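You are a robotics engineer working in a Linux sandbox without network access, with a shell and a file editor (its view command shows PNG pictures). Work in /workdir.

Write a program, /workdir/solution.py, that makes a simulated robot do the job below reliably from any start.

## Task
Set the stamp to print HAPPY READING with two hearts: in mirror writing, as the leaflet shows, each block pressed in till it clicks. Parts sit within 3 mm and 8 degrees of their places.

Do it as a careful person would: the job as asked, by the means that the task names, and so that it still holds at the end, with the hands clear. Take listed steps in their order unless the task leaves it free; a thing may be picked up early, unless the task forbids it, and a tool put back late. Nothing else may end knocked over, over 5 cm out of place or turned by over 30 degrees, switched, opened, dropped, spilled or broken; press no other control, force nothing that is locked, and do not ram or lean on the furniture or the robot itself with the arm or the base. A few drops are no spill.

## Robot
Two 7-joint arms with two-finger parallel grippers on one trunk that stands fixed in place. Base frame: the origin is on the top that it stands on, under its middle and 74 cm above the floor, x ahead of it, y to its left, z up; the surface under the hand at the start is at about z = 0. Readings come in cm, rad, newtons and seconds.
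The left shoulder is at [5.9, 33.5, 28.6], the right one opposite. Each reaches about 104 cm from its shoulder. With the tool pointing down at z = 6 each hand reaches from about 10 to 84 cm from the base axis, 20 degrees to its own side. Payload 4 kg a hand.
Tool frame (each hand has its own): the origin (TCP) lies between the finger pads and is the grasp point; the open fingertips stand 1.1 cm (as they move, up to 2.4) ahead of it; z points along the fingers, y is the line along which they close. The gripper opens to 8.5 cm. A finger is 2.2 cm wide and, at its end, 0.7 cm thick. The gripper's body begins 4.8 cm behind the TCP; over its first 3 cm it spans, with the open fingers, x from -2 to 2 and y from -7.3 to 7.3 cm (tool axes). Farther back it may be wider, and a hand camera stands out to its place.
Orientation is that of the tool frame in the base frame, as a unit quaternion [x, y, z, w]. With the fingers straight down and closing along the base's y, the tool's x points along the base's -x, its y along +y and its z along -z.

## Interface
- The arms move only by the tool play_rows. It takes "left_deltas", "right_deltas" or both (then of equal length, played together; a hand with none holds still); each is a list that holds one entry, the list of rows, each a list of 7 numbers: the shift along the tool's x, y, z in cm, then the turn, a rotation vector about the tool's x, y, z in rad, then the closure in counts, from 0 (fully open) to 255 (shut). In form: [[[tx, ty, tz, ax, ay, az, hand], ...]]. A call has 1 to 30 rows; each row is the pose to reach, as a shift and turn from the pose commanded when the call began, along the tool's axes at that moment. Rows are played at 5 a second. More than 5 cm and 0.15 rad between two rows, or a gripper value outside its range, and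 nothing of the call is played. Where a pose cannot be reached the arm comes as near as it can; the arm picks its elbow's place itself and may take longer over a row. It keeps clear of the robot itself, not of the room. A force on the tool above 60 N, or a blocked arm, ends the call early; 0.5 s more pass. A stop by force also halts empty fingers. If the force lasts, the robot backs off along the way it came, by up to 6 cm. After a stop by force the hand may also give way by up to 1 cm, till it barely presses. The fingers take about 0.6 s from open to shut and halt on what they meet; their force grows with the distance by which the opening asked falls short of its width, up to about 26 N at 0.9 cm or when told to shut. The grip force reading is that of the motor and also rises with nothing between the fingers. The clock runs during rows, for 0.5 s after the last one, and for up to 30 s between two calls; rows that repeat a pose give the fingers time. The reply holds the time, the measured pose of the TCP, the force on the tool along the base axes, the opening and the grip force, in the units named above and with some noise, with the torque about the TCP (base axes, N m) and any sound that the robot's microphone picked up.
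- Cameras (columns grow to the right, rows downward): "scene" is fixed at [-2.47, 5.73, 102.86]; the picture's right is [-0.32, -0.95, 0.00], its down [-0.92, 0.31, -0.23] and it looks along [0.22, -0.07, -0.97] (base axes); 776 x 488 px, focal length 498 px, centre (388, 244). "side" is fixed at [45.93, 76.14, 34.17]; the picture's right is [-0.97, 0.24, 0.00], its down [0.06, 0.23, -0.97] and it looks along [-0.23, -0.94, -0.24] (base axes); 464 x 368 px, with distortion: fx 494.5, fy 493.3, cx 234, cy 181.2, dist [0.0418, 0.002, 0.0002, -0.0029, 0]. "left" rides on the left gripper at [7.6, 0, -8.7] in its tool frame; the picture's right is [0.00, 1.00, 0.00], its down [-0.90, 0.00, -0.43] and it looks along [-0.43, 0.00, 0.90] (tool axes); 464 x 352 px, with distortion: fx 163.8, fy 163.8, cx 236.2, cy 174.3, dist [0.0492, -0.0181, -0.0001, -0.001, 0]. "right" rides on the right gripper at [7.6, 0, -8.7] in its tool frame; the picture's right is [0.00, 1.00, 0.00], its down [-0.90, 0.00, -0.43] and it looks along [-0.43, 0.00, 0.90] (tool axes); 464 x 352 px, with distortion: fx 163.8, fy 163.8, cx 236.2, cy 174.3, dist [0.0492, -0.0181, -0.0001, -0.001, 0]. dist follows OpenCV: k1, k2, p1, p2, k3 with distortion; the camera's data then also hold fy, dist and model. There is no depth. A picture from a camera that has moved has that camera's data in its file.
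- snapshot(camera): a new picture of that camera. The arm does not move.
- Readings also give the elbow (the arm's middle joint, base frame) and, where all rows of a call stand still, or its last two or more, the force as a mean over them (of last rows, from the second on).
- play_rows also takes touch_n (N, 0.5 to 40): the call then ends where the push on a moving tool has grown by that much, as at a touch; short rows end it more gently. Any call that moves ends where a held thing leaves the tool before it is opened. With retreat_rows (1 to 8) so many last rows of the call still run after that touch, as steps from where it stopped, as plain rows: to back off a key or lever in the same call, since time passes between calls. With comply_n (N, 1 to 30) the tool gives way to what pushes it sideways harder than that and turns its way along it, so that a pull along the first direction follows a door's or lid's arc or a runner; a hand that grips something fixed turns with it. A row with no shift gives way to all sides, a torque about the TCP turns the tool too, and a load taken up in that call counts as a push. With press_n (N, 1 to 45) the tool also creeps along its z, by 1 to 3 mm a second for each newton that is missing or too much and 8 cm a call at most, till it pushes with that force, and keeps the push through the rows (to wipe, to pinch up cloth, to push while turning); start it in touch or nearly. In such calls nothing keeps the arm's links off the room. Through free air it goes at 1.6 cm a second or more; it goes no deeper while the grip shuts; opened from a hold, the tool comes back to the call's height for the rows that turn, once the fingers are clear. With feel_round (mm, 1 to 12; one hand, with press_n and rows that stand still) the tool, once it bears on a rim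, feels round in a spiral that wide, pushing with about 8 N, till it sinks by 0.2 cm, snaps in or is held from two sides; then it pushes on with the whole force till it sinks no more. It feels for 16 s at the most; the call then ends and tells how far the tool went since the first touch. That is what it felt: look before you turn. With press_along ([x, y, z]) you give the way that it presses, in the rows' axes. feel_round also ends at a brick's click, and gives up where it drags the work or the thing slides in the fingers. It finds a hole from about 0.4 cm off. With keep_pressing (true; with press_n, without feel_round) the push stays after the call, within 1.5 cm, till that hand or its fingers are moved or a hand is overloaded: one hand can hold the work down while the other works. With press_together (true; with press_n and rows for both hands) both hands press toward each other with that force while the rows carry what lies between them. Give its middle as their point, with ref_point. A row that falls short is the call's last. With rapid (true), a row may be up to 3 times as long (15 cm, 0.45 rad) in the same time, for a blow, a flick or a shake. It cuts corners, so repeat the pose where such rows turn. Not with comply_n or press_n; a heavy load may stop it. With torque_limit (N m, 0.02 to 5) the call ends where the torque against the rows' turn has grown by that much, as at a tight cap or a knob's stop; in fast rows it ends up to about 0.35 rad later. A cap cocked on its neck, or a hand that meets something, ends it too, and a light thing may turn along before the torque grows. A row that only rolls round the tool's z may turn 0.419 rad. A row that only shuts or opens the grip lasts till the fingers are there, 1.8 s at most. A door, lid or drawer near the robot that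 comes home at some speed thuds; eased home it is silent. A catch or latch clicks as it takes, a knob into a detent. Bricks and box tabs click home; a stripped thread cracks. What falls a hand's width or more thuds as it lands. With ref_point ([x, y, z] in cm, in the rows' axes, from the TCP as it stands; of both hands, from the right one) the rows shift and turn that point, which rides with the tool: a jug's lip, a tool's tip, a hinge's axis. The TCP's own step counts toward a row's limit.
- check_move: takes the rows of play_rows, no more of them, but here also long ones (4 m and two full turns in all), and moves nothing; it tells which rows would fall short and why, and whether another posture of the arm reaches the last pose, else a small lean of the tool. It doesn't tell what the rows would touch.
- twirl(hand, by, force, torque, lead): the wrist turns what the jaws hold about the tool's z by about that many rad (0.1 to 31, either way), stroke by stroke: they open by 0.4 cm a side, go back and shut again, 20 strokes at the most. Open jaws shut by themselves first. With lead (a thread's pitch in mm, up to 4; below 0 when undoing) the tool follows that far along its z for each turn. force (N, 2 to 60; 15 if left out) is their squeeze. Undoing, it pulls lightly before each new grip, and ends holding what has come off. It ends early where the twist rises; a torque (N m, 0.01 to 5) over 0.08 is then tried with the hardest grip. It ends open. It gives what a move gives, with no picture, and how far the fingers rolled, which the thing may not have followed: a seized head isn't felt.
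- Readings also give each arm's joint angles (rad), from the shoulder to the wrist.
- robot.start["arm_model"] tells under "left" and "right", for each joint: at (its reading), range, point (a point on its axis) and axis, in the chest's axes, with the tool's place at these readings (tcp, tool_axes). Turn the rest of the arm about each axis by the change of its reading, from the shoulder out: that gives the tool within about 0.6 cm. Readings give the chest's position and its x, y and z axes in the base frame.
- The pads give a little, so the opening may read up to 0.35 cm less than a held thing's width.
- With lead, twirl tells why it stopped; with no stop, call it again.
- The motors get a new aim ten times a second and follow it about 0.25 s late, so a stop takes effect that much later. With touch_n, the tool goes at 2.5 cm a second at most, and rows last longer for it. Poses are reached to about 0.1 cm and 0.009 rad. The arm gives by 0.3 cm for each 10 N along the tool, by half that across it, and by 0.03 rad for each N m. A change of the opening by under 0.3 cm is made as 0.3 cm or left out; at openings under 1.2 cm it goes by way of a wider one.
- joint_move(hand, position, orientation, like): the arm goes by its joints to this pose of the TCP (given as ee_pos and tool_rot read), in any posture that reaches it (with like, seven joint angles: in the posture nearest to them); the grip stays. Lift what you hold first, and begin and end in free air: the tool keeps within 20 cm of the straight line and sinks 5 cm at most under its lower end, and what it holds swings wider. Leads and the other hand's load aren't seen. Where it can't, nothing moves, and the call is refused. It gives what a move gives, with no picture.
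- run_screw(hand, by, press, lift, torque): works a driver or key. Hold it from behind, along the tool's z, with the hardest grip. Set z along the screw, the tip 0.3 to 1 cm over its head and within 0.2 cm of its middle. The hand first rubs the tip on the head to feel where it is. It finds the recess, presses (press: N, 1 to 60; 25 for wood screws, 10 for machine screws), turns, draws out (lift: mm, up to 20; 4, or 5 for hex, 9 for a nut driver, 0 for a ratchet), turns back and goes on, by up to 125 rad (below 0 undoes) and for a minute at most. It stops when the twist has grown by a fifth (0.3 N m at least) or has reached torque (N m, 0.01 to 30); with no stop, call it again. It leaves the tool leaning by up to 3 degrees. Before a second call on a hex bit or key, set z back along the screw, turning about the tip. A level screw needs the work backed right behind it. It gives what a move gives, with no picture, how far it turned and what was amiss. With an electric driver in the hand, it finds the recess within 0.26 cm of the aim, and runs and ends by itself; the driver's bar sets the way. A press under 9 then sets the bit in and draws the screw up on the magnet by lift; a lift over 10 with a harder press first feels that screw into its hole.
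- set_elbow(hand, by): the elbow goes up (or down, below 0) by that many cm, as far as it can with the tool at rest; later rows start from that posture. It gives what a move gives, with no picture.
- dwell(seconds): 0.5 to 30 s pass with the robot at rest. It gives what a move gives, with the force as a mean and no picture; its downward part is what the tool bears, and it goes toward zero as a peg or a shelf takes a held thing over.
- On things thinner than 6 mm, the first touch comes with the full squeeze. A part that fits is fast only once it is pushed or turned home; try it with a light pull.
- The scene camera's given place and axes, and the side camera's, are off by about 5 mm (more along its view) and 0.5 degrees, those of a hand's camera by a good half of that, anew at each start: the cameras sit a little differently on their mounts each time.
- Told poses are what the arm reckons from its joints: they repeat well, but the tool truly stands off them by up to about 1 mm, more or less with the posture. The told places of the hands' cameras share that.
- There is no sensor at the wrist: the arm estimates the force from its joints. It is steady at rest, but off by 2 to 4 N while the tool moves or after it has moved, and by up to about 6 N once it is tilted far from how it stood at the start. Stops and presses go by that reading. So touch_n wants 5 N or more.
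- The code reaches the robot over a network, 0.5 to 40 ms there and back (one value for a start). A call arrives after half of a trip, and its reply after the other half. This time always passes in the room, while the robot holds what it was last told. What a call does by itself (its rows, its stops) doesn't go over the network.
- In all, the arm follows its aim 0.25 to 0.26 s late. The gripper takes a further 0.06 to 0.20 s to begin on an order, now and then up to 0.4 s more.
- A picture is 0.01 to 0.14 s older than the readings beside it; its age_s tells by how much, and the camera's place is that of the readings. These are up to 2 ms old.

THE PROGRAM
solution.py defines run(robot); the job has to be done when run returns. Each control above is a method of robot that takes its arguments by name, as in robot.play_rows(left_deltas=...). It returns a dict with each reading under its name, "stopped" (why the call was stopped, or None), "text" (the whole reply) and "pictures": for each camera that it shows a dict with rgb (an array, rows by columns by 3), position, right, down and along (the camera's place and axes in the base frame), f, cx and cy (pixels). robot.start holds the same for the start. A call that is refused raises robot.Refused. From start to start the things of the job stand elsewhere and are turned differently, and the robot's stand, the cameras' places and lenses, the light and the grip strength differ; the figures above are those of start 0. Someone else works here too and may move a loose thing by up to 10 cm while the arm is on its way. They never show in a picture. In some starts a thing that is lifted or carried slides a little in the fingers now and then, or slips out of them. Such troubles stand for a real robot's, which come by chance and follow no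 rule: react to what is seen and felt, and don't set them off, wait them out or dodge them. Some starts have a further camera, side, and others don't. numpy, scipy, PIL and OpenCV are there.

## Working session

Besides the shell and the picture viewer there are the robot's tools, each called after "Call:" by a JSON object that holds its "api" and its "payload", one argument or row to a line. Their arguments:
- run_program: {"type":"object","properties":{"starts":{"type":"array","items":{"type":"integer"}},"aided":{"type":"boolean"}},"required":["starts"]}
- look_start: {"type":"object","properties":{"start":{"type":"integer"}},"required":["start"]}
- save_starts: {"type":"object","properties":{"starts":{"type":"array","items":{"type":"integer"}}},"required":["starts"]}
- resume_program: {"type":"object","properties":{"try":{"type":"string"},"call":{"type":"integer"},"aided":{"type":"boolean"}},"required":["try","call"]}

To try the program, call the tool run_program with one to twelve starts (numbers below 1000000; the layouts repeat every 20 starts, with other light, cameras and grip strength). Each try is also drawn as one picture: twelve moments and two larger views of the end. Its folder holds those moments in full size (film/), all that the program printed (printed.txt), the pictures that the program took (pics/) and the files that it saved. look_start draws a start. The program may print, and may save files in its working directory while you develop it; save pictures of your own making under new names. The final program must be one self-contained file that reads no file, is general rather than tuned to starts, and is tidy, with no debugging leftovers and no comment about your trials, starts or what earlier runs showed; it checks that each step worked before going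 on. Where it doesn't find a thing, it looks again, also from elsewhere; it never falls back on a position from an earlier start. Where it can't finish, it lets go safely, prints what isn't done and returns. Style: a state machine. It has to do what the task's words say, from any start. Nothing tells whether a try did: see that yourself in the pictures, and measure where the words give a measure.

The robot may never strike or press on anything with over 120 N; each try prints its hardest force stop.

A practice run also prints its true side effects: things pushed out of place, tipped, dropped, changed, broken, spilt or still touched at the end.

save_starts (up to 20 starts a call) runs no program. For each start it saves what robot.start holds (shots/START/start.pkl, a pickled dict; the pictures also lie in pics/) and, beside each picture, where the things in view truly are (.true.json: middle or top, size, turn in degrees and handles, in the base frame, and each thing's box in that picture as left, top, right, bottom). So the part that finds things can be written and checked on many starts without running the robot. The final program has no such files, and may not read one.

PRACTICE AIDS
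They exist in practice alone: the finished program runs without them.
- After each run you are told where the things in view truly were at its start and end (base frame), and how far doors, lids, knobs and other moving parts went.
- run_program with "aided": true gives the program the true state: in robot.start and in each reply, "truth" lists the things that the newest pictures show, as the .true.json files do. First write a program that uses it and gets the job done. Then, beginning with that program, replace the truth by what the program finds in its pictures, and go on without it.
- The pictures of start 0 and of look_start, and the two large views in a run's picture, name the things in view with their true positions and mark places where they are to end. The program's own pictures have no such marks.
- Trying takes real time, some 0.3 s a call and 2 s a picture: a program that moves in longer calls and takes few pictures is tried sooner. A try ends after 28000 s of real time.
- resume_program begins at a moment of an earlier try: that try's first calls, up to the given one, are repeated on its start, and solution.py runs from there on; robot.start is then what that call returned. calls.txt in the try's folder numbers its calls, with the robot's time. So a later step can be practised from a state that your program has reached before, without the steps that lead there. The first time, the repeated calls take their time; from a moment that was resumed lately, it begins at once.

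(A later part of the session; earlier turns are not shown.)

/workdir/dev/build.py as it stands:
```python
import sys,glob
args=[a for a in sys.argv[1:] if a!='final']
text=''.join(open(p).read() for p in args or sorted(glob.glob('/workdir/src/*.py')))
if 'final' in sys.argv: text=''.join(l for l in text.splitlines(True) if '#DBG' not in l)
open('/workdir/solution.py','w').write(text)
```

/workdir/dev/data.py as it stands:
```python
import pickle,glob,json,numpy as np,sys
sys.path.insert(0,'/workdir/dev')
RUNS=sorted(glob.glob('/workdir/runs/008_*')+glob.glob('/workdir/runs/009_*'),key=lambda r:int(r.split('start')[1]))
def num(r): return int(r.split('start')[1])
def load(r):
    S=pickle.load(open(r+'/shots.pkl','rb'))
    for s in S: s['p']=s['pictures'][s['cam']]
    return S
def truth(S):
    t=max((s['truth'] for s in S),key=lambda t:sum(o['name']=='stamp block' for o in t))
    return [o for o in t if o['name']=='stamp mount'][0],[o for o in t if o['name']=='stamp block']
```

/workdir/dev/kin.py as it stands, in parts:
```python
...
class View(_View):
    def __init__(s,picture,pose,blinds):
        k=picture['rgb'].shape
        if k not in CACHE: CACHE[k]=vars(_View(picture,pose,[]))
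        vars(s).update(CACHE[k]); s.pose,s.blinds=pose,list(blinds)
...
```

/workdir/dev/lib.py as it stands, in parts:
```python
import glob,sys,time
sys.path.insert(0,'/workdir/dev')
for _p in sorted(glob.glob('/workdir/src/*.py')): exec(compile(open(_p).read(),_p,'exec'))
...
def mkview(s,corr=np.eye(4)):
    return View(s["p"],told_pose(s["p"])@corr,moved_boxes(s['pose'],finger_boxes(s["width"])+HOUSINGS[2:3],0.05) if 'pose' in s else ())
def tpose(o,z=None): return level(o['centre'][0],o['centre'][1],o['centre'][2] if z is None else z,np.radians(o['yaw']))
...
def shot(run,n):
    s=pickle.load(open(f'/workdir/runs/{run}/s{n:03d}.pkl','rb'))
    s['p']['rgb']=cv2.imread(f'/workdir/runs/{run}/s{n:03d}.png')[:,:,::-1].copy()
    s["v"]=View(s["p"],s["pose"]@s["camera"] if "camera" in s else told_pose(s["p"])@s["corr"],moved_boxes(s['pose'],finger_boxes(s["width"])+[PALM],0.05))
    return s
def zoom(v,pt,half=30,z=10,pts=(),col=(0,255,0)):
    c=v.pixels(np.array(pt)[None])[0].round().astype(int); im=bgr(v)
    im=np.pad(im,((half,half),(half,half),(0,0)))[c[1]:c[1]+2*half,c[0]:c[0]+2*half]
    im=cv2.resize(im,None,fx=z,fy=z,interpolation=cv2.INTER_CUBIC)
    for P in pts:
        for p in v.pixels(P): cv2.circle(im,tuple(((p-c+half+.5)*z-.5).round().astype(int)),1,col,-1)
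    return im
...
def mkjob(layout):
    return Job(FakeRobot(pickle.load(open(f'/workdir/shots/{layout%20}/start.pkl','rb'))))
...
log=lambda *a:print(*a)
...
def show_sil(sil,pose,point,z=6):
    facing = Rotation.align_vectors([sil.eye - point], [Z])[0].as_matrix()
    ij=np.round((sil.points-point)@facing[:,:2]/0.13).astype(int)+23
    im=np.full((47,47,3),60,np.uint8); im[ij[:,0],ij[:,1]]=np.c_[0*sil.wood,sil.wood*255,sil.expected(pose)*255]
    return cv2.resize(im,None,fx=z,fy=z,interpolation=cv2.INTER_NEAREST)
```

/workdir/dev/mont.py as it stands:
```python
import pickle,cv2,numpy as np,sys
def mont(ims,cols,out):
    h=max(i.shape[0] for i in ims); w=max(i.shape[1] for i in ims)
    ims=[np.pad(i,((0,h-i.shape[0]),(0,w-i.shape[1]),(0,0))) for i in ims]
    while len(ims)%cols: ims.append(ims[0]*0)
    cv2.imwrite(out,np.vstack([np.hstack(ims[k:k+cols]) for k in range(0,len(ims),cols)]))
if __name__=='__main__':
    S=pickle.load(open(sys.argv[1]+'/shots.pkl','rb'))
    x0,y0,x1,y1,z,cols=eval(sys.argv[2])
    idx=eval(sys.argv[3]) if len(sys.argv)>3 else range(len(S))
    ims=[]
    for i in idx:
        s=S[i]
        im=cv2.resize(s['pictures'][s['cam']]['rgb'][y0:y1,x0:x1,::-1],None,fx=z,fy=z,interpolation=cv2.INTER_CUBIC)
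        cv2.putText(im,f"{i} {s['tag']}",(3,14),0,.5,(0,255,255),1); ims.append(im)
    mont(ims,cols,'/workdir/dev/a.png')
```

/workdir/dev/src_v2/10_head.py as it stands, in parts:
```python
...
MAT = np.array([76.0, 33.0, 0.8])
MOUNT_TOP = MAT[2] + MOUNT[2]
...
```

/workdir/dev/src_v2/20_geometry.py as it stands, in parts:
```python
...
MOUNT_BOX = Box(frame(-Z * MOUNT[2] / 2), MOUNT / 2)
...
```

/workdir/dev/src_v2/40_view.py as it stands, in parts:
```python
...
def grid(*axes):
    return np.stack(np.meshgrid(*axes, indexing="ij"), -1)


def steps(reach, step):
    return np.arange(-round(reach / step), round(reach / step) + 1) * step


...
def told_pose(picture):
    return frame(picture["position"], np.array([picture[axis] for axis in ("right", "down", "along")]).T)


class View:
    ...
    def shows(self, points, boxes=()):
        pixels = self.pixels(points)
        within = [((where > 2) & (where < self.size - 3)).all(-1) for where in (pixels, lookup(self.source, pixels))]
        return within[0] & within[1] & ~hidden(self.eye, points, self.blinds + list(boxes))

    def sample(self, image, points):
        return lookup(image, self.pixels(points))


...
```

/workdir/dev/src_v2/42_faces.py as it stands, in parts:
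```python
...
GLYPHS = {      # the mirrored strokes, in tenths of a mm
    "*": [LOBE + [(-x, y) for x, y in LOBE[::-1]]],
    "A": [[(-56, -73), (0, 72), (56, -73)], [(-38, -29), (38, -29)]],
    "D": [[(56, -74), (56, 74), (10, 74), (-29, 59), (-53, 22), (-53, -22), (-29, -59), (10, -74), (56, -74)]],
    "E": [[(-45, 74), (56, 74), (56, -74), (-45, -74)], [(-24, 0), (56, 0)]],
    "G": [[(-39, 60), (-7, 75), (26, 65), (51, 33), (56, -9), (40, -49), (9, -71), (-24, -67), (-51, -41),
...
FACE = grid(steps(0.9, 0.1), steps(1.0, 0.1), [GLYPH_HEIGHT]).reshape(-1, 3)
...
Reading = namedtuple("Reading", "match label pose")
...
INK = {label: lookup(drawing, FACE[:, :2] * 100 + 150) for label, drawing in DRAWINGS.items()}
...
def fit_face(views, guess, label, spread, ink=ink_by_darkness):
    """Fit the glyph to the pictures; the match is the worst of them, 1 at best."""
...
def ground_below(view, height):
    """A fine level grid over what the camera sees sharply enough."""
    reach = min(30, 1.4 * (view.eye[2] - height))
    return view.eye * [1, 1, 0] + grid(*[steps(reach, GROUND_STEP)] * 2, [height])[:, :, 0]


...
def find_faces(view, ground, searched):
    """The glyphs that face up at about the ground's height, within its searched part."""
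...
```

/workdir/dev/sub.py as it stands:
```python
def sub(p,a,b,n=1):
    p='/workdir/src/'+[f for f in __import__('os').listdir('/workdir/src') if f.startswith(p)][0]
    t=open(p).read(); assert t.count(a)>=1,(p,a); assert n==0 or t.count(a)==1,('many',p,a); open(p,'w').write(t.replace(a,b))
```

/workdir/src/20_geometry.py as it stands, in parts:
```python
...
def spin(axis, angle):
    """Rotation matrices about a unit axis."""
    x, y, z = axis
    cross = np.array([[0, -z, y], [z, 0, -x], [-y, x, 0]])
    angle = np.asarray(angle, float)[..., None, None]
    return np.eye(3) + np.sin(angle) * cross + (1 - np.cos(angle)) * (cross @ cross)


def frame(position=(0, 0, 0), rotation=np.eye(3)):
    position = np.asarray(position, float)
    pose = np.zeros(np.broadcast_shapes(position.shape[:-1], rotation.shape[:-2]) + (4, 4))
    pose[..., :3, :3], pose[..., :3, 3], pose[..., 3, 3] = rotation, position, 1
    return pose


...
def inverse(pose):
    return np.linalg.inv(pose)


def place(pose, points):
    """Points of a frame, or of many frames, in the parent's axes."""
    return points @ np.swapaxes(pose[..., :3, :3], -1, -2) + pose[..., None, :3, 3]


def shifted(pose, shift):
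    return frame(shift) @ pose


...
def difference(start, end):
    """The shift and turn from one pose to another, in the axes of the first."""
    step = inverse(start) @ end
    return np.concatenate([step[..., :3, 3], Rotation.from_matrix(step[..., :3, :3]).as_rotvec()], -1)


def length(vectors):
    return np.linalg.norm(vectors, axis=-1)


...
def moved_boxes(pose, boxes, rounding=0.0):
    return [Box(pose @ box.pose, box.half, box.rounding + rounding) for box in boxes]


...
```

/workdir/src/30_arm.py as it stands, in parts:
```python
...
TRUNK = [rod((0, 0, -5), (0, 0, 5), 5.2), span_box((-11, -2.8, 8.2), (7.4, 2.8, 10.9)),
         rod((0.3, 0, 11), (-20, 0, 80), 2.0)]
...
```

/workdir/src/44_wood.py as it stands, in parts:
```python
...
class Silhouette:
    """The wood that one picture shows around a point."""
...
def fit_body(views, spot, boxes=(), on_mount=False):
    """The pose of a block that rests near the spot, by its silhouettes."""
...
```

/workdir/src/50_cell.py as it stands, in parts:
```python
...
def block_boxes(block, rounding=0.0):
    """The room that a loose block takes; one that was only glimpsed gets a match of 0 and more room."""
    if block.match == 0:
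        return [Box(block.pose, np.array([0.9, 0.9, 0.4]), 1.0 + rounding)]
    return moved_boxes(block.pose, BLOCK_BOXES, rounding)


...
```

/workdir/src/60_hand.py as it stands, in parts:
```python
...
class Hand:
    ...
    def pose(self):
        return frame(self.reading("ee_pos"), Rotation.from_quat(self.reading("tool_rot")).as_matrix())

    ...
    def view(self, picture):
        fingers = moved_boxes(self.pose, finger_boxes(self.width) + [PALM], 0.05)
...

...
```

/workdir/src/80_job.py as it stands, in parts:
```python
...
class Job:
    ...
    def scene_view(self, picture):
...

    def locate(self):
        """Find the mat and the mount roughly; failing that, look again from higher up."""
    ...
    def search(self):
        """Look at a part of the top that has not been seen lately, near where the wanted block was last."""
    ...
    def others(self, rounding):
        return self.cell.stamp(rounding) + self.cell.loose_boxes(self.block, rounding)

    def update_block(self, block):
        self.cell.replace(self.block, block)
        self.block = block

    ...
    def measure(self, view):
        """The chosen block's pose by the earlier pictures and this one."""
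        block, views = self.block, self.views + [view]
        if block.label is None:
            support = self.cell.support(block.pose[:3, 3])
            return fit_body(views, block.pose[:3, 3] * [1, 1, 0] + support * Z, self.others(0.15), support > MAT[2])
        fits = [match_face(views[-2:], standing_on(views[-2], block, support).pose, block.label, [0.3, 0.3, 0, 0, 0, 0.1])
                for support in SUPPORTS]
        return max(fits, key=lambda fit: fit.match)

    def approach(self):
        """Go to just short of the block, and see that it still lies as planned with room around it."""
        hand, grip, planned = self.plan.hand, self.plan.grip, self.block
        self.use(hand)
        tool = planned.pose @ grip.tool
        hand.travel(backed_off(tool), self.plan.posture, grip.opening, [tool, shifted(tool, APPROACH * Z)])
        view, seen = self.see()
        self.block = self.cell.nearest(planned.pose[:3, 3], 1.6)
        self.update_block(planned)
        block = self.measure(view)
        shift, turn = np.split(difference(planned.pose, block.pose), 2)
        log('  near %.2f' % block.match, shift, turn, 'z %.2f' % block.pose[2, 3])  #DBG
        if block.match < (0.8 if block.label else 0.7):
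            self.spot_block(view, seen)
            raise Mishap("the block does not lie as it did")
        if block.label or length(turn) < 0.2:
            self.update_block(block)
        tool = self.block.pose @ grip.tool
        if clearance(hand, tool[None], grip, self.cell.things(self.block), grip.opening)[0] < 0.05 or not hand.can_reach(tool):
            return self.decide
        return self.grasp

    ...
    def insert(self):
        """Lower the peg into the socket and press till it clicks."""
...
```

```bash
cd /workdir && cat > /tmp/e.py <<'E'
import sys,re; sys.path.insert(0,'/workdir/dev')
from sub import sub
sub('44','CMAX','0.35')
s=open('/workdir/src/44_wood.py').read()
s+='''

def body_match(view, pose, boxes, on_mount):
    """How well a picture bears out a block's pose: by any glyph on its face if that shows, or else by its wood."""
    sight = view.eye - pose[:3, 3]
    if sight @ pose[:3, 2] > 0.7 * length(sight):
        guesses = pose @ frame((0, 0, 0), spin(Z, np.arange(4) * np.pi / 2))
        return max(fit_face([view], guess, label, [0.1, 0.1, 0.1, 0, 0, 0]).match for guess in guesses for label in GLYPHS)
    silhouette = Silhouette(view, pose[:3, 3], boxes, on_mount)
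    expected = silhouette.expected(pose)
    return 2 * expected @ silhouette.wood / (expected @ expected + silhouette.wood @ silhouette.wood + 1e-6)
'''
open('/workdir/src/44_wood.py','w').write(s)
sub('80','''        """The chosen block's pose by the earlier pictures and this one."""
        block, views = self.block, self.views + [view]
        if block.label is None:
            support = self.cell.support(block.pose[:3, 3])
            return fit_body(views, block.pose[:3, 3] * [1, 1, 0] + support * Z, self.others(0.15), support > MAT[2])
''','''        """The chosen block by the earlier pictures and this one; one that is not upright is only checked."""
        block, views = self.block, self.views + [view]
        if block.label is None:
            on_mount = self.cell.support(block.pose[:3, 3]) > MAT[2]
            return block._replace(match=body_match(view, block.pose, self.others(0.15), on_mount))
''')
sub('80','''        if block.label or length(turn) < 0.2:
            self.update_block(block)
''','''        self.update_block(block)
''')
sub('80','''        shift, turn = np.split(difference(planned.pose, block.pose), 2)
        log('  near %.2f' % block.match, shift, turn, 'z %.2f' % block.pose[2, 3])  #DBG''','''        log('  near %.2f' % block.match, difference(planned.pose, block.pose), 'z %.2f' % block.pose[2, 3])  #DBG''')
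E
python3 /tmp/e.py; cat > /tmp/t.py <<'E'
exec(open('/workdir/dev/lib.py').read())
import re
ims=[]
for run in ['012_start%d'%k for k in range(6)]:
    shots=[];body=False
    for l in open(f'runs/{run}/log.txt'):
        if ' inspect ' in l: shots=[];body=False
        if m:=re.search(r'shot (\d+)',l): shots.append(int(m[1]))
        if ' body ' in l: body=True
        if ' near ' in l and body:
            body=False
            S=[shot(run,n) for n in shots]; b=[o for o in S[-2]['truth'] if o['name']=='stamp block' and o['tilt']>5]
            o=min(b,key=lambda o:length(np.array(o['centre'])-S[-2]['v'].eye)); spot=np.array(o['centre'][:2]+[round(o['foot_top_z'][0]/0.8)*0.8])
            boxes=[bx for r in S[-1]['loose'] if length(r[2][:3,3]-spot)>2.5 for bx in block_boxes(Reading(*r),0.15)]+moved_boxes(S[-1]['mount'],[MOUNT_BOX],0.15)
            f=fit_body([s['v'] for s in S[:-1]],spot,boxes); v=S[-1]['v']; t=time.time()
            print(run,shots,'%.2f'%f.match,'facing %.2f'%((v.eye-f.pose[:3,3])@f.pose[:3,2]/length(v.eye-f.pose[:3,3])),['%.2f'%body_match(v,shifted(f.pose,d*v.pose[:3,0]),boxes,False) for d in (0,0.3,0.6,1.0,4)],'%.1f s'%(time.time()-t),[o['centre'] for o in S[-1]['truth'] if o['name']=='stamp block' and o['tilt']>5])
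            ims.append(zoom(v,f.pose[:3,3],40,3))
mont(ims,5,'dev/a.png')
E
python3 /tmp/t.py; cat /tmp/k3.txt
```

```text
012_start0 [78, 79, 80] 0.95 facing -0.64 ['0.93', '0.84', '0.71', '0.56', '0.32'] 0.0 s [[15.6, -39.4, 1.1]]
012_start0 [82, 83, 84, 85] 0.89 facing 0.82 ['0.97', '0.97', '0.00', '0.00', '0.00'] 0.5 s [[38.0, 12.6, 1.9]]
012_start0 [86, 87, 88] 0.96 facing 0.84 ['0.97', '0.97', '0.70', '0.00', '0.00'] 0.5 s [[38.0, 12.6, 1.9]]
012_start1 [51, 52, 53] 0.97 facing -0.65 ['0.99', '0.88', '0.74', '0.56', '0.00'] 0.0 s [[14.6, 7.6, 1.1]]
012_start1 [55, 56, 57] 0.95 facing 0.82 ['0.95', '0.94', '0.00', '0.00', '-0.00'] 0.5 s [[40.0, 0.5, 1.9]]
012_start1 [59, 60, 61] 0.95 facing 0.94 ['0.89', '0.52', '0.00', '0.00', '-0.00'] 0.5 s [[37.5, 13.6, 1.9]]
012_start4 [60, 61, 62] 0.94 facing 0.83 ['-0.00', '-0.00', '-0.00', '-0.00', '-0.00'] 0.5 s [[5.6, 21.5, 1.2]]
012_start4 [73, 74, 75, 76] 0.86 facing -0.20 ['0.82', '0.76', '0.63', '0.50', '0.13'] 0.0 s [[4.5, 22.9, 1.2]]
012_start4 [79, 80, 81] 0.93 facing 0.94 ['0.94', '0.95', '0.94', '0.00', '-0.00'] 0.8 s [[27.1, 0.5, 2.0]]
0 1 seated 13 clock 512 cpu 44 swings 0 stages 2 hits [] {'decide: there is no way to take the block': 14}
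1 1 seated 14 clock 484 cpu 47 swings 5 stages 5 hits [] {}
```

View /workdir/dev/a.png

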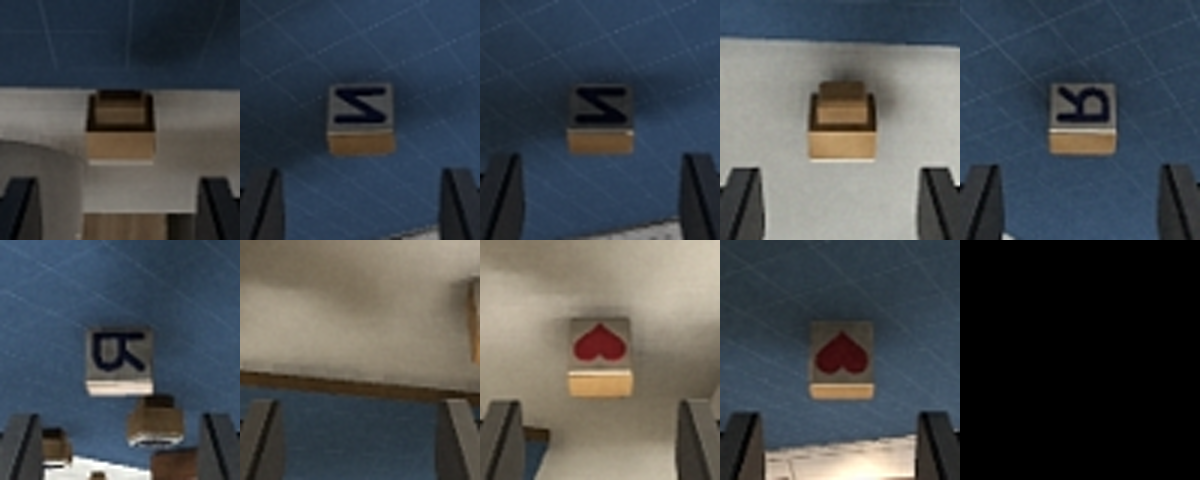

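```bash
cd /workdir && cat > /tmp/t.py <<'E'
exec(open('/workdir/dev/lib.py').read())
ims=[]
for run,ns,spot in (('012_start4',(73,74,75,76),[4.5,22.9,0.]),):
    V=[shot(run,n)['v'] for n in ns]; spot=np.array(spot)
    for k in range(2,len(V)+1):
        f=fit_body(V[:k],spot); print(k,f.match,f.pose[:3].ravel())
    f=fit_body(V[:3],spot)
    ims+=[show_sil(Silhouette(v,spot+1.2*Z,(),False),f.pose,spot+1.2*Z) for v in V]
    ims+=[cv2.resize(zoom(v,spot+1.2*Z,30,5),(282,282)) for v in V]
mont(ims,4,'dev/a.png')
E
python3 /tmp/t.py
```

```text
2 0.8719035528435589 [-1.     0.    -0.001  4.552 -0.001 -0.     1.    23.004  0.     1.     0.     1.15 ]
3 0.8603253580938846 [-1.     0.    -0.015  4.573 -0.015 -0.     1.    22.98   0.     1.     0.     1.15 ]
4 0.8031028676215977 [-0.998  0.    -0.063  4.586 -0.063 -0.     0.998 22.992  0.     1.     0.     1.15 ]
```

View /workdir/dev/a.png

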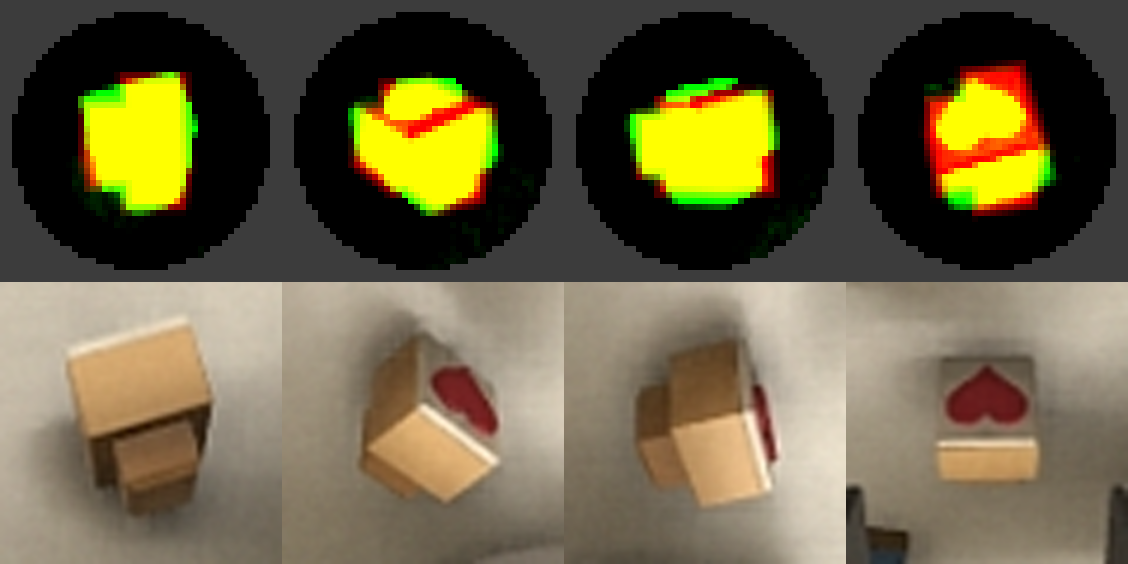

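```bash
cd /workdir && cat > dev/t_body.py <<'E'
exec(open('/workdir/dev/lib.py').read())
import re
def body_cases(runs):
    for run in runs:
        shots=[]
        for l in open(f'runs/{run}/log.txt'):
            if ' inspect ' in l: shots=[]
            if m:=re.search(r'shot (\d+)',l): shots.append(int(m[1]))
            if ' body ' in l and len(shots)==2:
                S=[shot(run,n) for n in shots]; b=[o for o in S[-1]['truth'] or [] if o['name']=='stamp block' and o['tilt']>5]
                if not b: continue
                o=min(b,key=lambda o:length(np.array(o['centre'])-S[-1]['v'].eye)); spot=np.array(o['centre'][:2]+[round(o['foot_top_z'][0]/0.8)*0.8])
                boxes=[bx for r in S[-1]['loose'] if length(r[2][:3,3]-spot)>2.5 for bx in block_boxes(Reading(*r),0.15)]+moved_boxes(S[-1]['mount'],[MOUNT_BOX],0.15)
                yield run,list(shots),S,o,spot,boxes
E
cat > /tmp/t.py <<'E'
exec(open('/workdir/dev/t_body.py').read())
def mk(kind):
    def wood_tone(view, points, on_mount):
        red, green, blue = np.moveaxis(view.sample(view.log, points), -1, 0)
        return np.maximum([red-blue,2*(green-blue),np.minimum(red-blue,3*(green-blue)+0.1),red-blue-np.maximum(0,red-green-0.3-np.maximum(0,green-blue))*2][kind], 0.1)
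    return wood_tone
for run,ns,S,o,spot,boxes in body_cases(['012_start%d'%k for k in range(6)]):
    if ns[0] in (54,56,58): continue
    print(run,ns,o['tilt'],end=' ')
    for kind in range(4):
        wood_tone=mk(kind)
        f=fit_body([s['v'] for s in S],spot+[0.3,-0.2,0],boxes); print('| %.2f t%.0f a%4.0f e%.2f'%(f.match,np.degrees(np.arccos(np.clip(f.pose[2,2],-1,1))),np.degrees(np.arctan2(f.pose[1,2],f.pose[0,2])),length(f.pose[:3,3]-o['centre'])),end=' ')
    print()
E
python3 /tmp/t.py; cat /tmp/k3.txt
```

```text
012_start0 [78, 79] 60 | 0.95 t60 a-178 e0.10 | 0.90 t60 a-178 e0.11 | 0.95 t60 a-178 e0.10 | 0.95 t60 a-178 e0.10 
012_start0 [82, 83] 90 | 0.87 t90 a 148 e0.13 | 0.88 t90 a 148 e0.12 | 0.87 t90 a 148 e0.13 | 0.87 t90 a 148 e0.13 
012_start0 [86, 87] 90 | 0.96 t90 a 149 e0.10 | 0.95 t90 a 149 e0.09 | 0.96 t90 a 149 e0.10 | 0.96 t90 a 149 e0.10 
012_start1 [51, 52] 90 | 0.97 t90 a-177 e0.08 | 0.96 t90 a-177 e0.08 | 0.97 t90 a-177 e0.08 | 0.97 t90 a-177 e0.08 
012_start1 [55, 56] 90 | 0.96 t90 a-119 e0.11 | 0.96 t90 a-119 e0.12 | 0.96 t90 a-119 e0.11 | 0.96 t90 a-119 e0.11 
012_start1 [59, 60] 90 | 0.95 t90 a  52 e0.06 | 0.95 t90 a  52 e0.07 | 0.95 t90 a  52 e0.06 | 0.95 t90 a  52 e0.06 
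012_start3 [9, 10] 90 | 0.96 t90 a-174 e0.12 | 0.96 t90 a-174 e0.12 | 0.96 t90 a-174 e0.12 | 0.96 t90 a-174 e0.12 
012_start4 [52, 53] 90 | 0.94 t90 a-168 e0.06 | 0.95 t90 a-168 e0.06 | 0.94 t90 a-168 e0.06 | 0.94 t90 a-168 e0.06 
012_start4 [60, 61] 90 | 0.94 t90 a-168 e0.07 | 0.95 t90 a-168 e0.07 | 0.94 t90 a-168 e0.07 | 0.94 t90 a-168 e0.07 
012_start4 [64, 65] 90 | 0.88 t90 a  87 e0.06 | 0.94 t90 a-166 e0.05 | 0.91 t90 a-166 e0.05 | 0.94 t90 a-166 e0.05 
012_start4 [67, 68] 90 | 0.87 t90 a  89 e0.10 | 0.93 t90 a-168 e0.06 | 0.91 t90 a-166 e0.05 | 0.93 t90 a-166 e0.05 
012_start4 [70, 71] 90 | 0.89 t90 a  87 e0.07 | 0.93 t90 a-167 e0.05 | 0.91 t90 a-166 e0.05 | 0.93 t90 a-166 e0.05 
012_start4 [73, 74] 90 | 0.87 t90 a  89 e0.12 | 0.94 t90 a-166 e0.05 | 0.91 t90 a-166 e0.05 | 0.93 t90 a-166 e0.05 
012_start4 [79, 80] 90 | 0.94 t90 a 151 e0.15 | 0.95 t90 a 151 e0.15 | 0.95 t90 a 152 e0.15 | 0.95 t90 a 152 e0.15 
0 1 seated 13 clock 512 cpu 44 swings 0 stages 2 hits [] {'decide: there is no way to take the block': 14}
1 1 seated 14 clock 484 cpu 47 swings 5 stages 5 hits [] {}
2 1 seated 14 clock 505 cpu 58 swings 11 stages 6 hits [] {}
```

```bash
cd /workdir && cat > /tmp/e.py <<'E'
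import sys,re; sys.path.insert(0,'/workdir/dev')
from sub import sub
sub('44','''    return 2 * green - 1.4 * red if on_mount else np.maximum(red - blue, 0.1)''','''    warmth = np.maximum(0.1, np.minimum(red - blue, 4 * green - 3 * blue - red + 0.6))      # but not that of red ink
    return 2 * green - 1.4 * red if on_mount else warmth''')
E
python3 /tmp/e.py; cat > /tmp/t.py <<'E'
exec(open('/workdir/dev/lib.py').read())
L=pickle.load(open('dev/layouts.pkl','rb'))
def chroma(c): return '(%5.2f %5.2f L%.1f)'%(c[0]-c[1],c[1]-c[2],c[1])
def stats(name,views,mat,mount):
    P,M,T,B=[],[],[],[]
    for v in views:
        g=ground_below(v,3.25)
        for r in find_faces(v,g,v.shows(g)&(length(g-v.eye)<24)):
            c=v.sample(v.log,place(r.pose,FACE)); P.append(np.median(c[INK[r.label]<0.2],0))
        pts=place(mat,grid(steps(30,2),steps(14,2),[0]).reshape(-1,3)); pts=pts[v.shows(pts,moved_boxes(mount,[MOUNT_BOX],1))&(length(pts-v.eye)<30)]; M+=list(v.sample(v.log,pts))
        pts=place(mat,grid(steps(30,2),np.arange(-26,-19.,2),[-.8]).reshape(-1,3)); pts=pts[v.shows(pts,TRUNK)&(length(pts-v.eye)<35)]; T+=list(v.sample(v.log,pts))
        pts=place(mount,grid(steps(8,1),[0,4.5,-4.5],[0]).reshape(-1,3)); pts=pts[v.shows(pts)&(length(pts-v.eye)<30)]; B+=list(v.sample(v.log,pts))
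    print(name,len(P),*[n+(chroma(np.median(x,0)) if len(x) else ' -') for n,x in (('plate',P),('mat',M),('table',T),('mount',B))])
for r in RUNS:
    S=load(r); n=num(r)%20
    for cam in ('left','right'):
        V=[mkview(s) for s in S if s['cam']==cam][1:12:3]
        if V: stats('%3d %-5s'%(num(r),cam),V,L[n]['mat'],tpose(L[n]['mount'],MOUNT_TOP))
E
python3 /tmp/t.py
```

```text
  0 left  13 plate( 0.04  0.04 L5.2) mat(-0.28 -0.26 L4.4) table( 0.04  0.05 L5.1) mount( 0.33  0.24 L4.2)
  0 right 11 plate( 0.06  0.07 L4.8) mat(-0.31 -0.28 L4.1) table( 0.02  0.06 L4.8) mount( 0.32  0.26 L4.1)
 10 left  9 plate( 0.06  0.08 L5.3) mat(-0.26 -0.23 L4.5) table( 0.06  0.07 L5.0) mount( 0.42  0.42 L4.3)
 10 right 6 plate( 0.08  0.11 L5.1) mat(-0.26 -0.22 L4.2) table( 0.06  0.11 L4.8) mount( 0.42  0.31 L4.4)
 21 left  11 plate( 0.06  0.06 L5.0) mat(-0.28 -0.24 L4.3) table( 0.03  0.05 L5.1) mount( 0.34  0.24 L4.1)
 21 right 14 plate( 0.05  0.06 L5.0) mat(-0.28 -0.23 L4.2) table( 0.03  0.06 L5.0) mount( 0.33  0.26 L4.2)
 22 left  4 plate( 0.03  0.05 L5.2) mat(-0.28 -0.24 L4.4) table( 0.02  0.06 L5.1) mount( 0.31  0.27 L4.2)
 22 right 4 plate( 0.04  0.07 L5.1) mat(-0.31 -0.25 L4.2) table( 0.00  0.05 L4.9) mount( 0.29  0.20 L4.3)
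 23 left  6 plate( 0.04  0.04 L5.1) mat(-0.31 -0.28 L4.4) table( 0.06  0.07 L4.9) mount( 0.35  0.35 L4.2)
 23 right 8 plate(-0.14 -0.06 L5.2) mat(-0.51 -0.37 L4.3) table(-0.12  0.00 L4.8) mount( 0.12  0.17 L4.4)
 24 left  5 plate( 0.06  0.06 L4.8) mat(-0.20 -0.18 L4.2) table( 0.02  0.05 L4.9) mount( 0.33  0.19 L4.1)
 24 right 10 plate( 0.09  0.11 L5.0) mat(-0.26 -0.18 L4.1) table( 0.10  0.15 L5.1) mount( 0.38  0.37 L4.1)
 26 left  10 plate( 0.04  0.07 L5.0) mat(-0.29 -0.25 L4.4) table( 0.02  0.06 L5.0) mount( 0.27  0.30 L4.2)
 26 right 10 plate( 0.04  0.09 L5.0) mat(-0.29 -0.24 L4.2) table( 0.03  0.07 L4.9) mount( 0.32  0.26 L4.2)
 27 left  6 plate( 0.07  0.09 L5.5) mat(-0.21 -0.19 L4.8) table( 0.06  0.09 L5.4) mount( 0.40  0.41 L4.8)
 27 right 11 plate( 0.08  0.10 L5.3) mat(-0.21 -0.20 L4.6) table( 0.08  0.08 L5.1) mount( 0.43  0.37 L4.6)
 28 left  7 plate( 0.01 -0.00 L5.2) mat(-0.29 -0.28 L4.4) table( 0.04  0.06 L4.6) mount( 0.37  0.21 L4.0)
 28 right 11 plate( 0.05  0.04 L5.0) mat(-0.27 -0.29 L4.4) table( 0.06  0.05 L4.8) mount( 0.39  0.28 L4.3)
 32 left  13 plate( 0.14  0.15 L5.2) mat(-0.17 -0.15 L4.4) table( 0.13  0.13 L5.1) mount( 0.50  0.37 L4.4)
 32 right 5 plate( 0.08  0.10 L5.1) mat(-0.24 -0.20 L4.3) table( 0.06  0.11 L5.1) mount( 0.38  0.27 L4.5)
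 34 left  9 plate( 0.02  0.03 L5.1) mat(-0.27 -0.26 L4.5) table( 0.02  0.04 L5.0) mount( 0.32  0.22 L4.3)
 34 right 10 plate( 0.04  0.06 L4.8) mat(-0.29 -0.27 L4.2) table( 0.03  0.04 L4.8) mount( 0.35  0.29 L4.2)
 37 left  3 plate( 0.01  0.02 L5.3) mat(-0.31 -0.29 L4.5) table(-0.01  0.01 L5.2) mount( 0.24  0.14 L4.4)
 37 right 8 plate( 0.05  0.01 L5.2) mat(-0.28 -0.27 L4.4) table( 0.02  0.04 L5.1) mount( 0.32  0.24 L4.4)
```

```bash
cd /workdir && cat > /tmp/t.py <<'E'
exec(open('/workdir/dev/lib.py').read())
L=pickle.load(open('dev/layouts.pkl','rb'))
def bluest(picture):
    colours = np.log(cv2.blur(np.float32(picture["rgb"]), (9, 9)) + 6).reshape(-1, 3)
    colours = colours[colours[:, 1] > 3.5]
    blueness = colours[:, 2] - colours[:, 0]
    low, high = np.percentile(blueness, [90, 96])
    mat = np.median(colours[(blueness > low) & (blueness < high)], 0)
    return mat - mat[1]
for n in range(20):
    j=mkjob(n); P=j.robot.start['pictures']; print(n,end=' ')
    for name,v in (('scene',j.scene_view(P['scene'])),*[(h.name,h.view(P[h.name])) for h in j.hands]):
        mat=L[n]['mat']
        pts=place(mat,grid(steps(30,1),np.arange(-26,-19.,1),[-.8]).reshape(-1,3)); pts=pts[v.shows(pts)]; T=np.median(v.sample(v.log,pts),0); T-=T[1]
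        pts=place(mat,grid(steps(30,1),steps(14,1),[0]).reshape(-1,3)); pts=pts[v.shows(pts)]; M=np.median(v.sample(v.log,pts),0); M-=M[1]
        b=bluest(P[name]); print('| T%5.2f %5.2f  T-b %5.2f %5.2f  T-M %5.2f %5.2f'%(T[0],T[2],*(T-b)[::2],*(T-M)[::2]),end=' ')
    print()
E
python3 /tmp/t.py; cat /tmp/k3.txt
```

```text
0 | T 0.04 -0.02  T-b  0.30 -0.30  T-M  0.28 -0.29 | T  nan   nan  T-b   nan   nan  T-M   nan   nan | T  nan   nan  T-b   nan   nan  T-M   nan   nan 
1 | T 0.03 -0.06  T-b  0.30 -0.29  T-M  0.26 -0.27 | T  nan   nan  T-b   nan   nan  T-M   nan   nan | T  nan   nan  T-b   nan   nan  T-M   nan   nan 
2 | T 0.03 -0.09  T-b  0.29 -0.29  T-M  0.18 -0.24 | T  nan   nan  T-b   nan   nan  T-M   nan   nan | T  nan   nan  T-b   nan   nan  T-M   nan   nan 
3 | T 0.02 -0.04  T-b  0.32 -0.31  T-M  0.25 -0.28 | T  nan   nan  T-b   nan   nan  T-M   nan   nan | T  nan   nan  T-b   nan   nan  T-M   nan   nan 
4 | T 0.05 -0.09  T-b  0.30 -0.28  T-M  0.28 -0.26 | T  nan   nan  T-b   nan   nan  T-M   nan   nan | T  nan   nan  T-b   nan   nan  T-M   nan   nan 
5 | T 0.07 -0.05  T-b  0.32 -0.29  T-M  0.28 -0.27 | T  nan   nan  T-b   nan   nan  T-M   nan   nan | T  nan   nan  T-b   nan   nan  T-M   nan   nan 
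6 | T 0.06 -0.07  T-b  0.30 -0.28  T-M  0.26 -0.28 | T  nan   nan  T-b   nan   nan  T-M   nan   nan | T  nan   nan  T-b   nan   nan  T-M   nan   nan 
7 | T 0.03 -0.04  T-b  0.30 -0.30  T-M  0.29 -0.29 | T  nan   nan  T-b   nan   nan  T-M   nan   nan | T  nan   nan  T-b   nan   nan  T-M   nan   nan 
8 | T 0.09 -0.06  T-b  0.31 -0.30  T-M  0.25 -0.28 | T  nan   nan  T-b   nan   nan  T-M   nan   nan | T  nan   nan  T-b   nan   nan  T-M   nan   nan 
9 | T 0.05 -0.09  T-b  0.30 -0.29  T-M  0.27 -0.29 | T  nan   nan  T-b   nan   nan  T-M   nan   nan | T  nan   nan  T-b   nan   nan  T-M   nan   nan 
10 | T 0.07 -0.08  T-b  0.23 -0.26  T-M  0.21 -0.23 | T  nan   nan  T-b   nan   nan  T-M   nan   nan | T  nan   nan  T-b   nan   nan  T-M   nan   nan 
11 | T 0.03 -0.07  T-b  0.31 -0.31  T-M  0.28 -0.29 | T  nan   nan  T-b   nan   nan  T-M   nan   nan | T  nan   nan  T-b   nan   nan  T-M   nan   nan 
12 | T-0.07  0.01  T-b  0.31 -0.30  T-M  0.28 -0.29 | T  nan   nan  T-b   nan   nan  T-M   nan   nan | T  nan   nan  T-b   nan   nan  T-M   nan   nan 
13 | T 0.03 -0.06  T-b  0.31 -0.29  T-M  0.27 -0.28 | T  nan   nan  T-b   nan   nan  T-M   nan   nan | T  nan   nan  T-b   nan   nan  T-M   nan   nan 
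14 | T 0.04 -0.03  T-b  0.28 -0.28  T-M  0.26 -0.28 | T  nan   nan  T-b   nan   nan  T-M   nan   nan | T  nan   nan  T-b   nan   nan  T-M   nan   nan 
15 | T 0.08 -0.10  T-b  0.32 -0.33  T-M  0.31 -0.32 | T  nan   nan  T-b   nan   nan  T-M   nan   nan | T  nan   nan  T-b   nan   nan  T-M   nan   nan 
16 | T 0.08 -0.08  T-b  0.29 -0.30  T-M  0.22 -0.26 | T  nan   nan  T-b   nan   nan  T-M   nan   nan | T  nan   nan  T-b   nan   nan  T-M   nan   nan 
17 | T 0.01 -0.01  T-b  0.31 -0.30  T-M  0.24 -0.28 | T 0.02 -0.02  T-b  0.31 -0.30  T-M  0.26 -0.29 | T  nan   nan  T-b   nan   nan  T-M   nan   nan 
18 | T 0.04 -0.06  T-b  0.29 -0.27  T-M  0.25 -0.28 | T  nan   nan  T-b   nan   nan  T-M   nan   nan | T  nan   nan  T-b   nan   nan  T-M   nan   nan 
19 | T 0.06 -0.08  T-b  0.33 -0.33  T-M  0.28 -0.30 | T  nan   nan  T-b   nan   nan  T-M   nan   nan | T  nan   nan  T-b   nan   nan  T-M   nan   nan 
0 1 seated 13 clock 512 cpu 44 swings 0 stages 2 hits [] {'decide: there is no way to take the block': 14}
1 1 seated 14 clock 484 cpu 47 swings 5 stages 5 hits [] {}
2 1 seated 14 clock 505 cpu 58 swings 11 stages 6 hits [] {}
3 1 seated 14 clock 474 cpu 34 swings 3 stages 5 hits [] {}
4 1 seated 14 clock 444 cpu 42 swings 109 stages 4 hits [] {}
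5 1 seated 14 clock 457 cpu 34 swings 7 stages 3 hits [] {}
numpy/_core/fromnumeric.py:3860: RuntimeWarning: Mean of empty slice.
  return _methods._mean(a, axis=axis, dtype=dtype,
numpy/_core/_methods.py:136: RuntimeWarning: invalid value encountered in divide
  ret = um.true_divide(
```

```bash
cd /workdir && cat > /tmp/e.py <<'E'
import sys,re; sys.path.insert(0,'/workdir/dev')
from sub import sub
sub('40','''class View:
    """A picture without distortion, its camera's pose, and the boxes that block its sight."""

    def __init__(self, picture, pose, blinds):''','''def colour_cast(picture):
    """By how much the logarithms of a camera's colours are off, judged by the bluest large thing, the mat."""
    colours = np.log(cv2.blur(np.float32(picture["rgb"]), (9, 9)) + 6).reshape(-1, 3)
    colours = colours[colours[:, 1] > min(3.5, np.median(colours[:, 1]))]
    blueness = colours[:, 2] - colours[:, 0]
    low, high = np.percentile(blueness, [90, 96])
    mat = np.median(colours[(blueness >= low) & (blueness <= high)], 0)
    return np.float32(np.clip(mat - mat[1] - MAT_COLOUR, -0.25, 0.25))


class View:
    """A picture without distortion, its camera's pose, and the boxes that block its sight."""

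    def __init__(self, picture, pose, blinds, cast=0.0):''')
sub('40','np.log(self.rgb + 6), self','np.log(self.rgb + 6) - cast, self')
sub('10','''MOUNT_TOP = MAT''','''MAT_COLOUR = np.array([-0.26, 0.0, 0.24])    # logarithms of red, green and blue, less that of green
MOUNT_TOP = MAT''')
sub('60','''        self.camera = inverse(self.pose) @ told_pose(robot.start["pictures"][name])      # in the tool's frame
''','''        self.camera = inverse(self.pose) @ told_pose(robot.start["pictures"][name])      # in the tool's frame
        self.cast = colour_cast(robot.start["pictures"][name])
''')
sub('60','''        return View(picture, self.pose @ self.camera, fingers + TRUNK + self.arm.pedestal + self.other.arm.boxes(*self.other.joints))''','''        blinds = fingers + self.cell.footings + self.other.arm.boxes(*self.other.joints)
        return View(picture, self.pose @ self.camera, blinds, self.cast)''')
sub('80','''        return View(picture, told_pose(picture), TRUNK + [box for hand in self.hands for box in hand.arm.boxes(*hand.joints)])''','''        arms = [box for hand in self.hands for box in hand.arm.boxes(*hand.joints)]
        return View(picture, told_pose(picture), TRUNK + arms, colour_cast(picture))''')
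sub('15','camera=hand.camera,','camera=hand.camera, cast=hand.cast,')
E
python3 /tmp/e.py; sed -i 's/moved_boxes(s\[.pose.\],finger_boxes(s\["width"\])+\[PALM\],0.05))/moved_boxes(s["pose"],finger_boxes(s["width"])+[PALM],0.05),s.get("cast",0.0))/' dev/lib.py; sed -i 's/def __init__(s,picture,pose,blinds):/def __init__(s,picture,pose,blinds,cast=0):/' dev/kin.py; cat > /tmp/t.py <<'E'
exec(open('/workdir/dev/lib.py').read())
for n in range(20):
    j=mkjob(n); print(n,*[h.cast[::2] for h in j.hands],end=' ')
    if n<6:
        for h in j.hands:
            P=[]
            for k in range(10):
                s=shot('012_start%d'%n,k); v=s['v']
                if s['cam']!=h.name: continue
                g=ground_below(v,3.25)
                for r in find_faces(v,g,v.shows(g)&(length(g-v.eye)<24)):
                    c=v.sample(v.log,place(r.pose,FACE)); P.append(np.median(c[INK[r.label]<0.2],0))
            if P: c=np.median(P,0)-h.cast; print('plate',(c-c[1])[::2],end=' ')
    j.locate(); print(j.cell.mat[:2,3],j.cell.mount[:2,3])
E
python3 /tmp/t.py
```

```text
0 [-0.026  0.024] [-0.07   0.049] plate [ 0.077 -0.07 ] plate [ 0.11  -0.101] [35. -4.] [29.75 -5.  ]
1 [-0.049  0.011] [ 0.012 -0.017] plate [ 0.07  -0.066] plate [ 0.054 -0.058] [ 34.   -15.75] [ 29.5  -15.75]
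2 [-0.032 -0.034] [-0.03  -0.026] plate [ 0.164 -0.159] plate [ 0.128 -0.178] [33.75 -5.75] [ 34.5  -10.25]
3 [ 0.01  -0.016] [-0.015 -0.001] plate [ 0.064 -0.08 ] plate [ 0.052 -0.063] [35.25  4.  ] [30.    4.25]
4 [ 0.019 -0.068] [ 0.031 -0.066] plate [ 0.07  -0.072] plate [ 0.056 -0.069] [ 28.75 -15.  ] [ 34.  -18.5]
5 [ 0.012 -0.007] [-0.045  0.023] plate [ 0.067 -0.078] plate [ 0.107 -0.089] [29.5 -0.5] [24.75 -0.25]
6 [ 0.024 -0.035] [ 0.043 -0.046] [33.75 -5.25] [ 27.5  -14.75]
7 [ 0.038 -0.008] [0.016 0.   ] [ 34.  -15.5] [ 31.25 -16.  ]
8 [-0.034  0.038] [0.007 0.019] [33.75  4.25] [37.5   1.25]
9 [-0.036  0.02 ] [-0.026  0.02 ] [35.5   4.25] [29.75  4.25]
10 [ 0.002 -0.012] [-0.004 -0.015] [33.75  4.75] [35.75 -4.75]
11 [-0.011  0.002] [-0.017 -0.   ] [34. -6.] [29.5 -6. ]
12 [-0.02   0.015] [-0.033  0.014] [33.5 -5.5] [29.   -5.25]
13 [-0.038  0.019] [-0.007 -0.012] [ 28.75 -10.75] [ 24.25 -10.75]
14 [0.025 0.009] [0.027 0.005] [35.  -5.5] [ 36.25 -11.75]
15 [-0.022  0.006] [-0.04   0.022] [34.25  0.25] [28.25  0.  ]
16 [ 0.006 -0.006] [-0.013  0.016] [28.75 -5.5 ] [24.75 -5.  ]
17 [-0.03  0.04] [-0.044  0.036] [33.75 -5.5 ] [ 37.75 -16.25]
18 [-0.021 -0.013] [-0.067  0.016] [ 28.25 -15.5 ] [ 31.  -17.5]
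19 [-0.029  0.025] [ 0.003 -0.008] [34.25  5.  ] [29.5   5.25]
```

```bash
cd /workdir && sed -i 's/warmth = np.maximum(0.1, /warmth = np.maximum(0.15, /' src/44_wood.py && grep -B3 -m1 MISHAP /tmp/kin_0_1.log; cat /tmp/k3.txt | tail -n +7; python3 dev/build.py
```

```text
 349.9   body 0.95 tilt 63 [ 14.581 -42.993   1.28 ]
 349.9   block None 0.95 [ 14.581 -42.993   1.28 ]
 349.9 decide right 11
 349.9 MISHAP there is no way to take the block
6 1 seated 14 clock 454 cpu 40 swings 6 stages 5 hits [] {}
7 1 seated 14 clock 514 cpu 39 swings 19 stages 5 hits [] {}
8 1 seated 14 clock 479 cpu 34 swings 4 stages 5 hits [] {}
```

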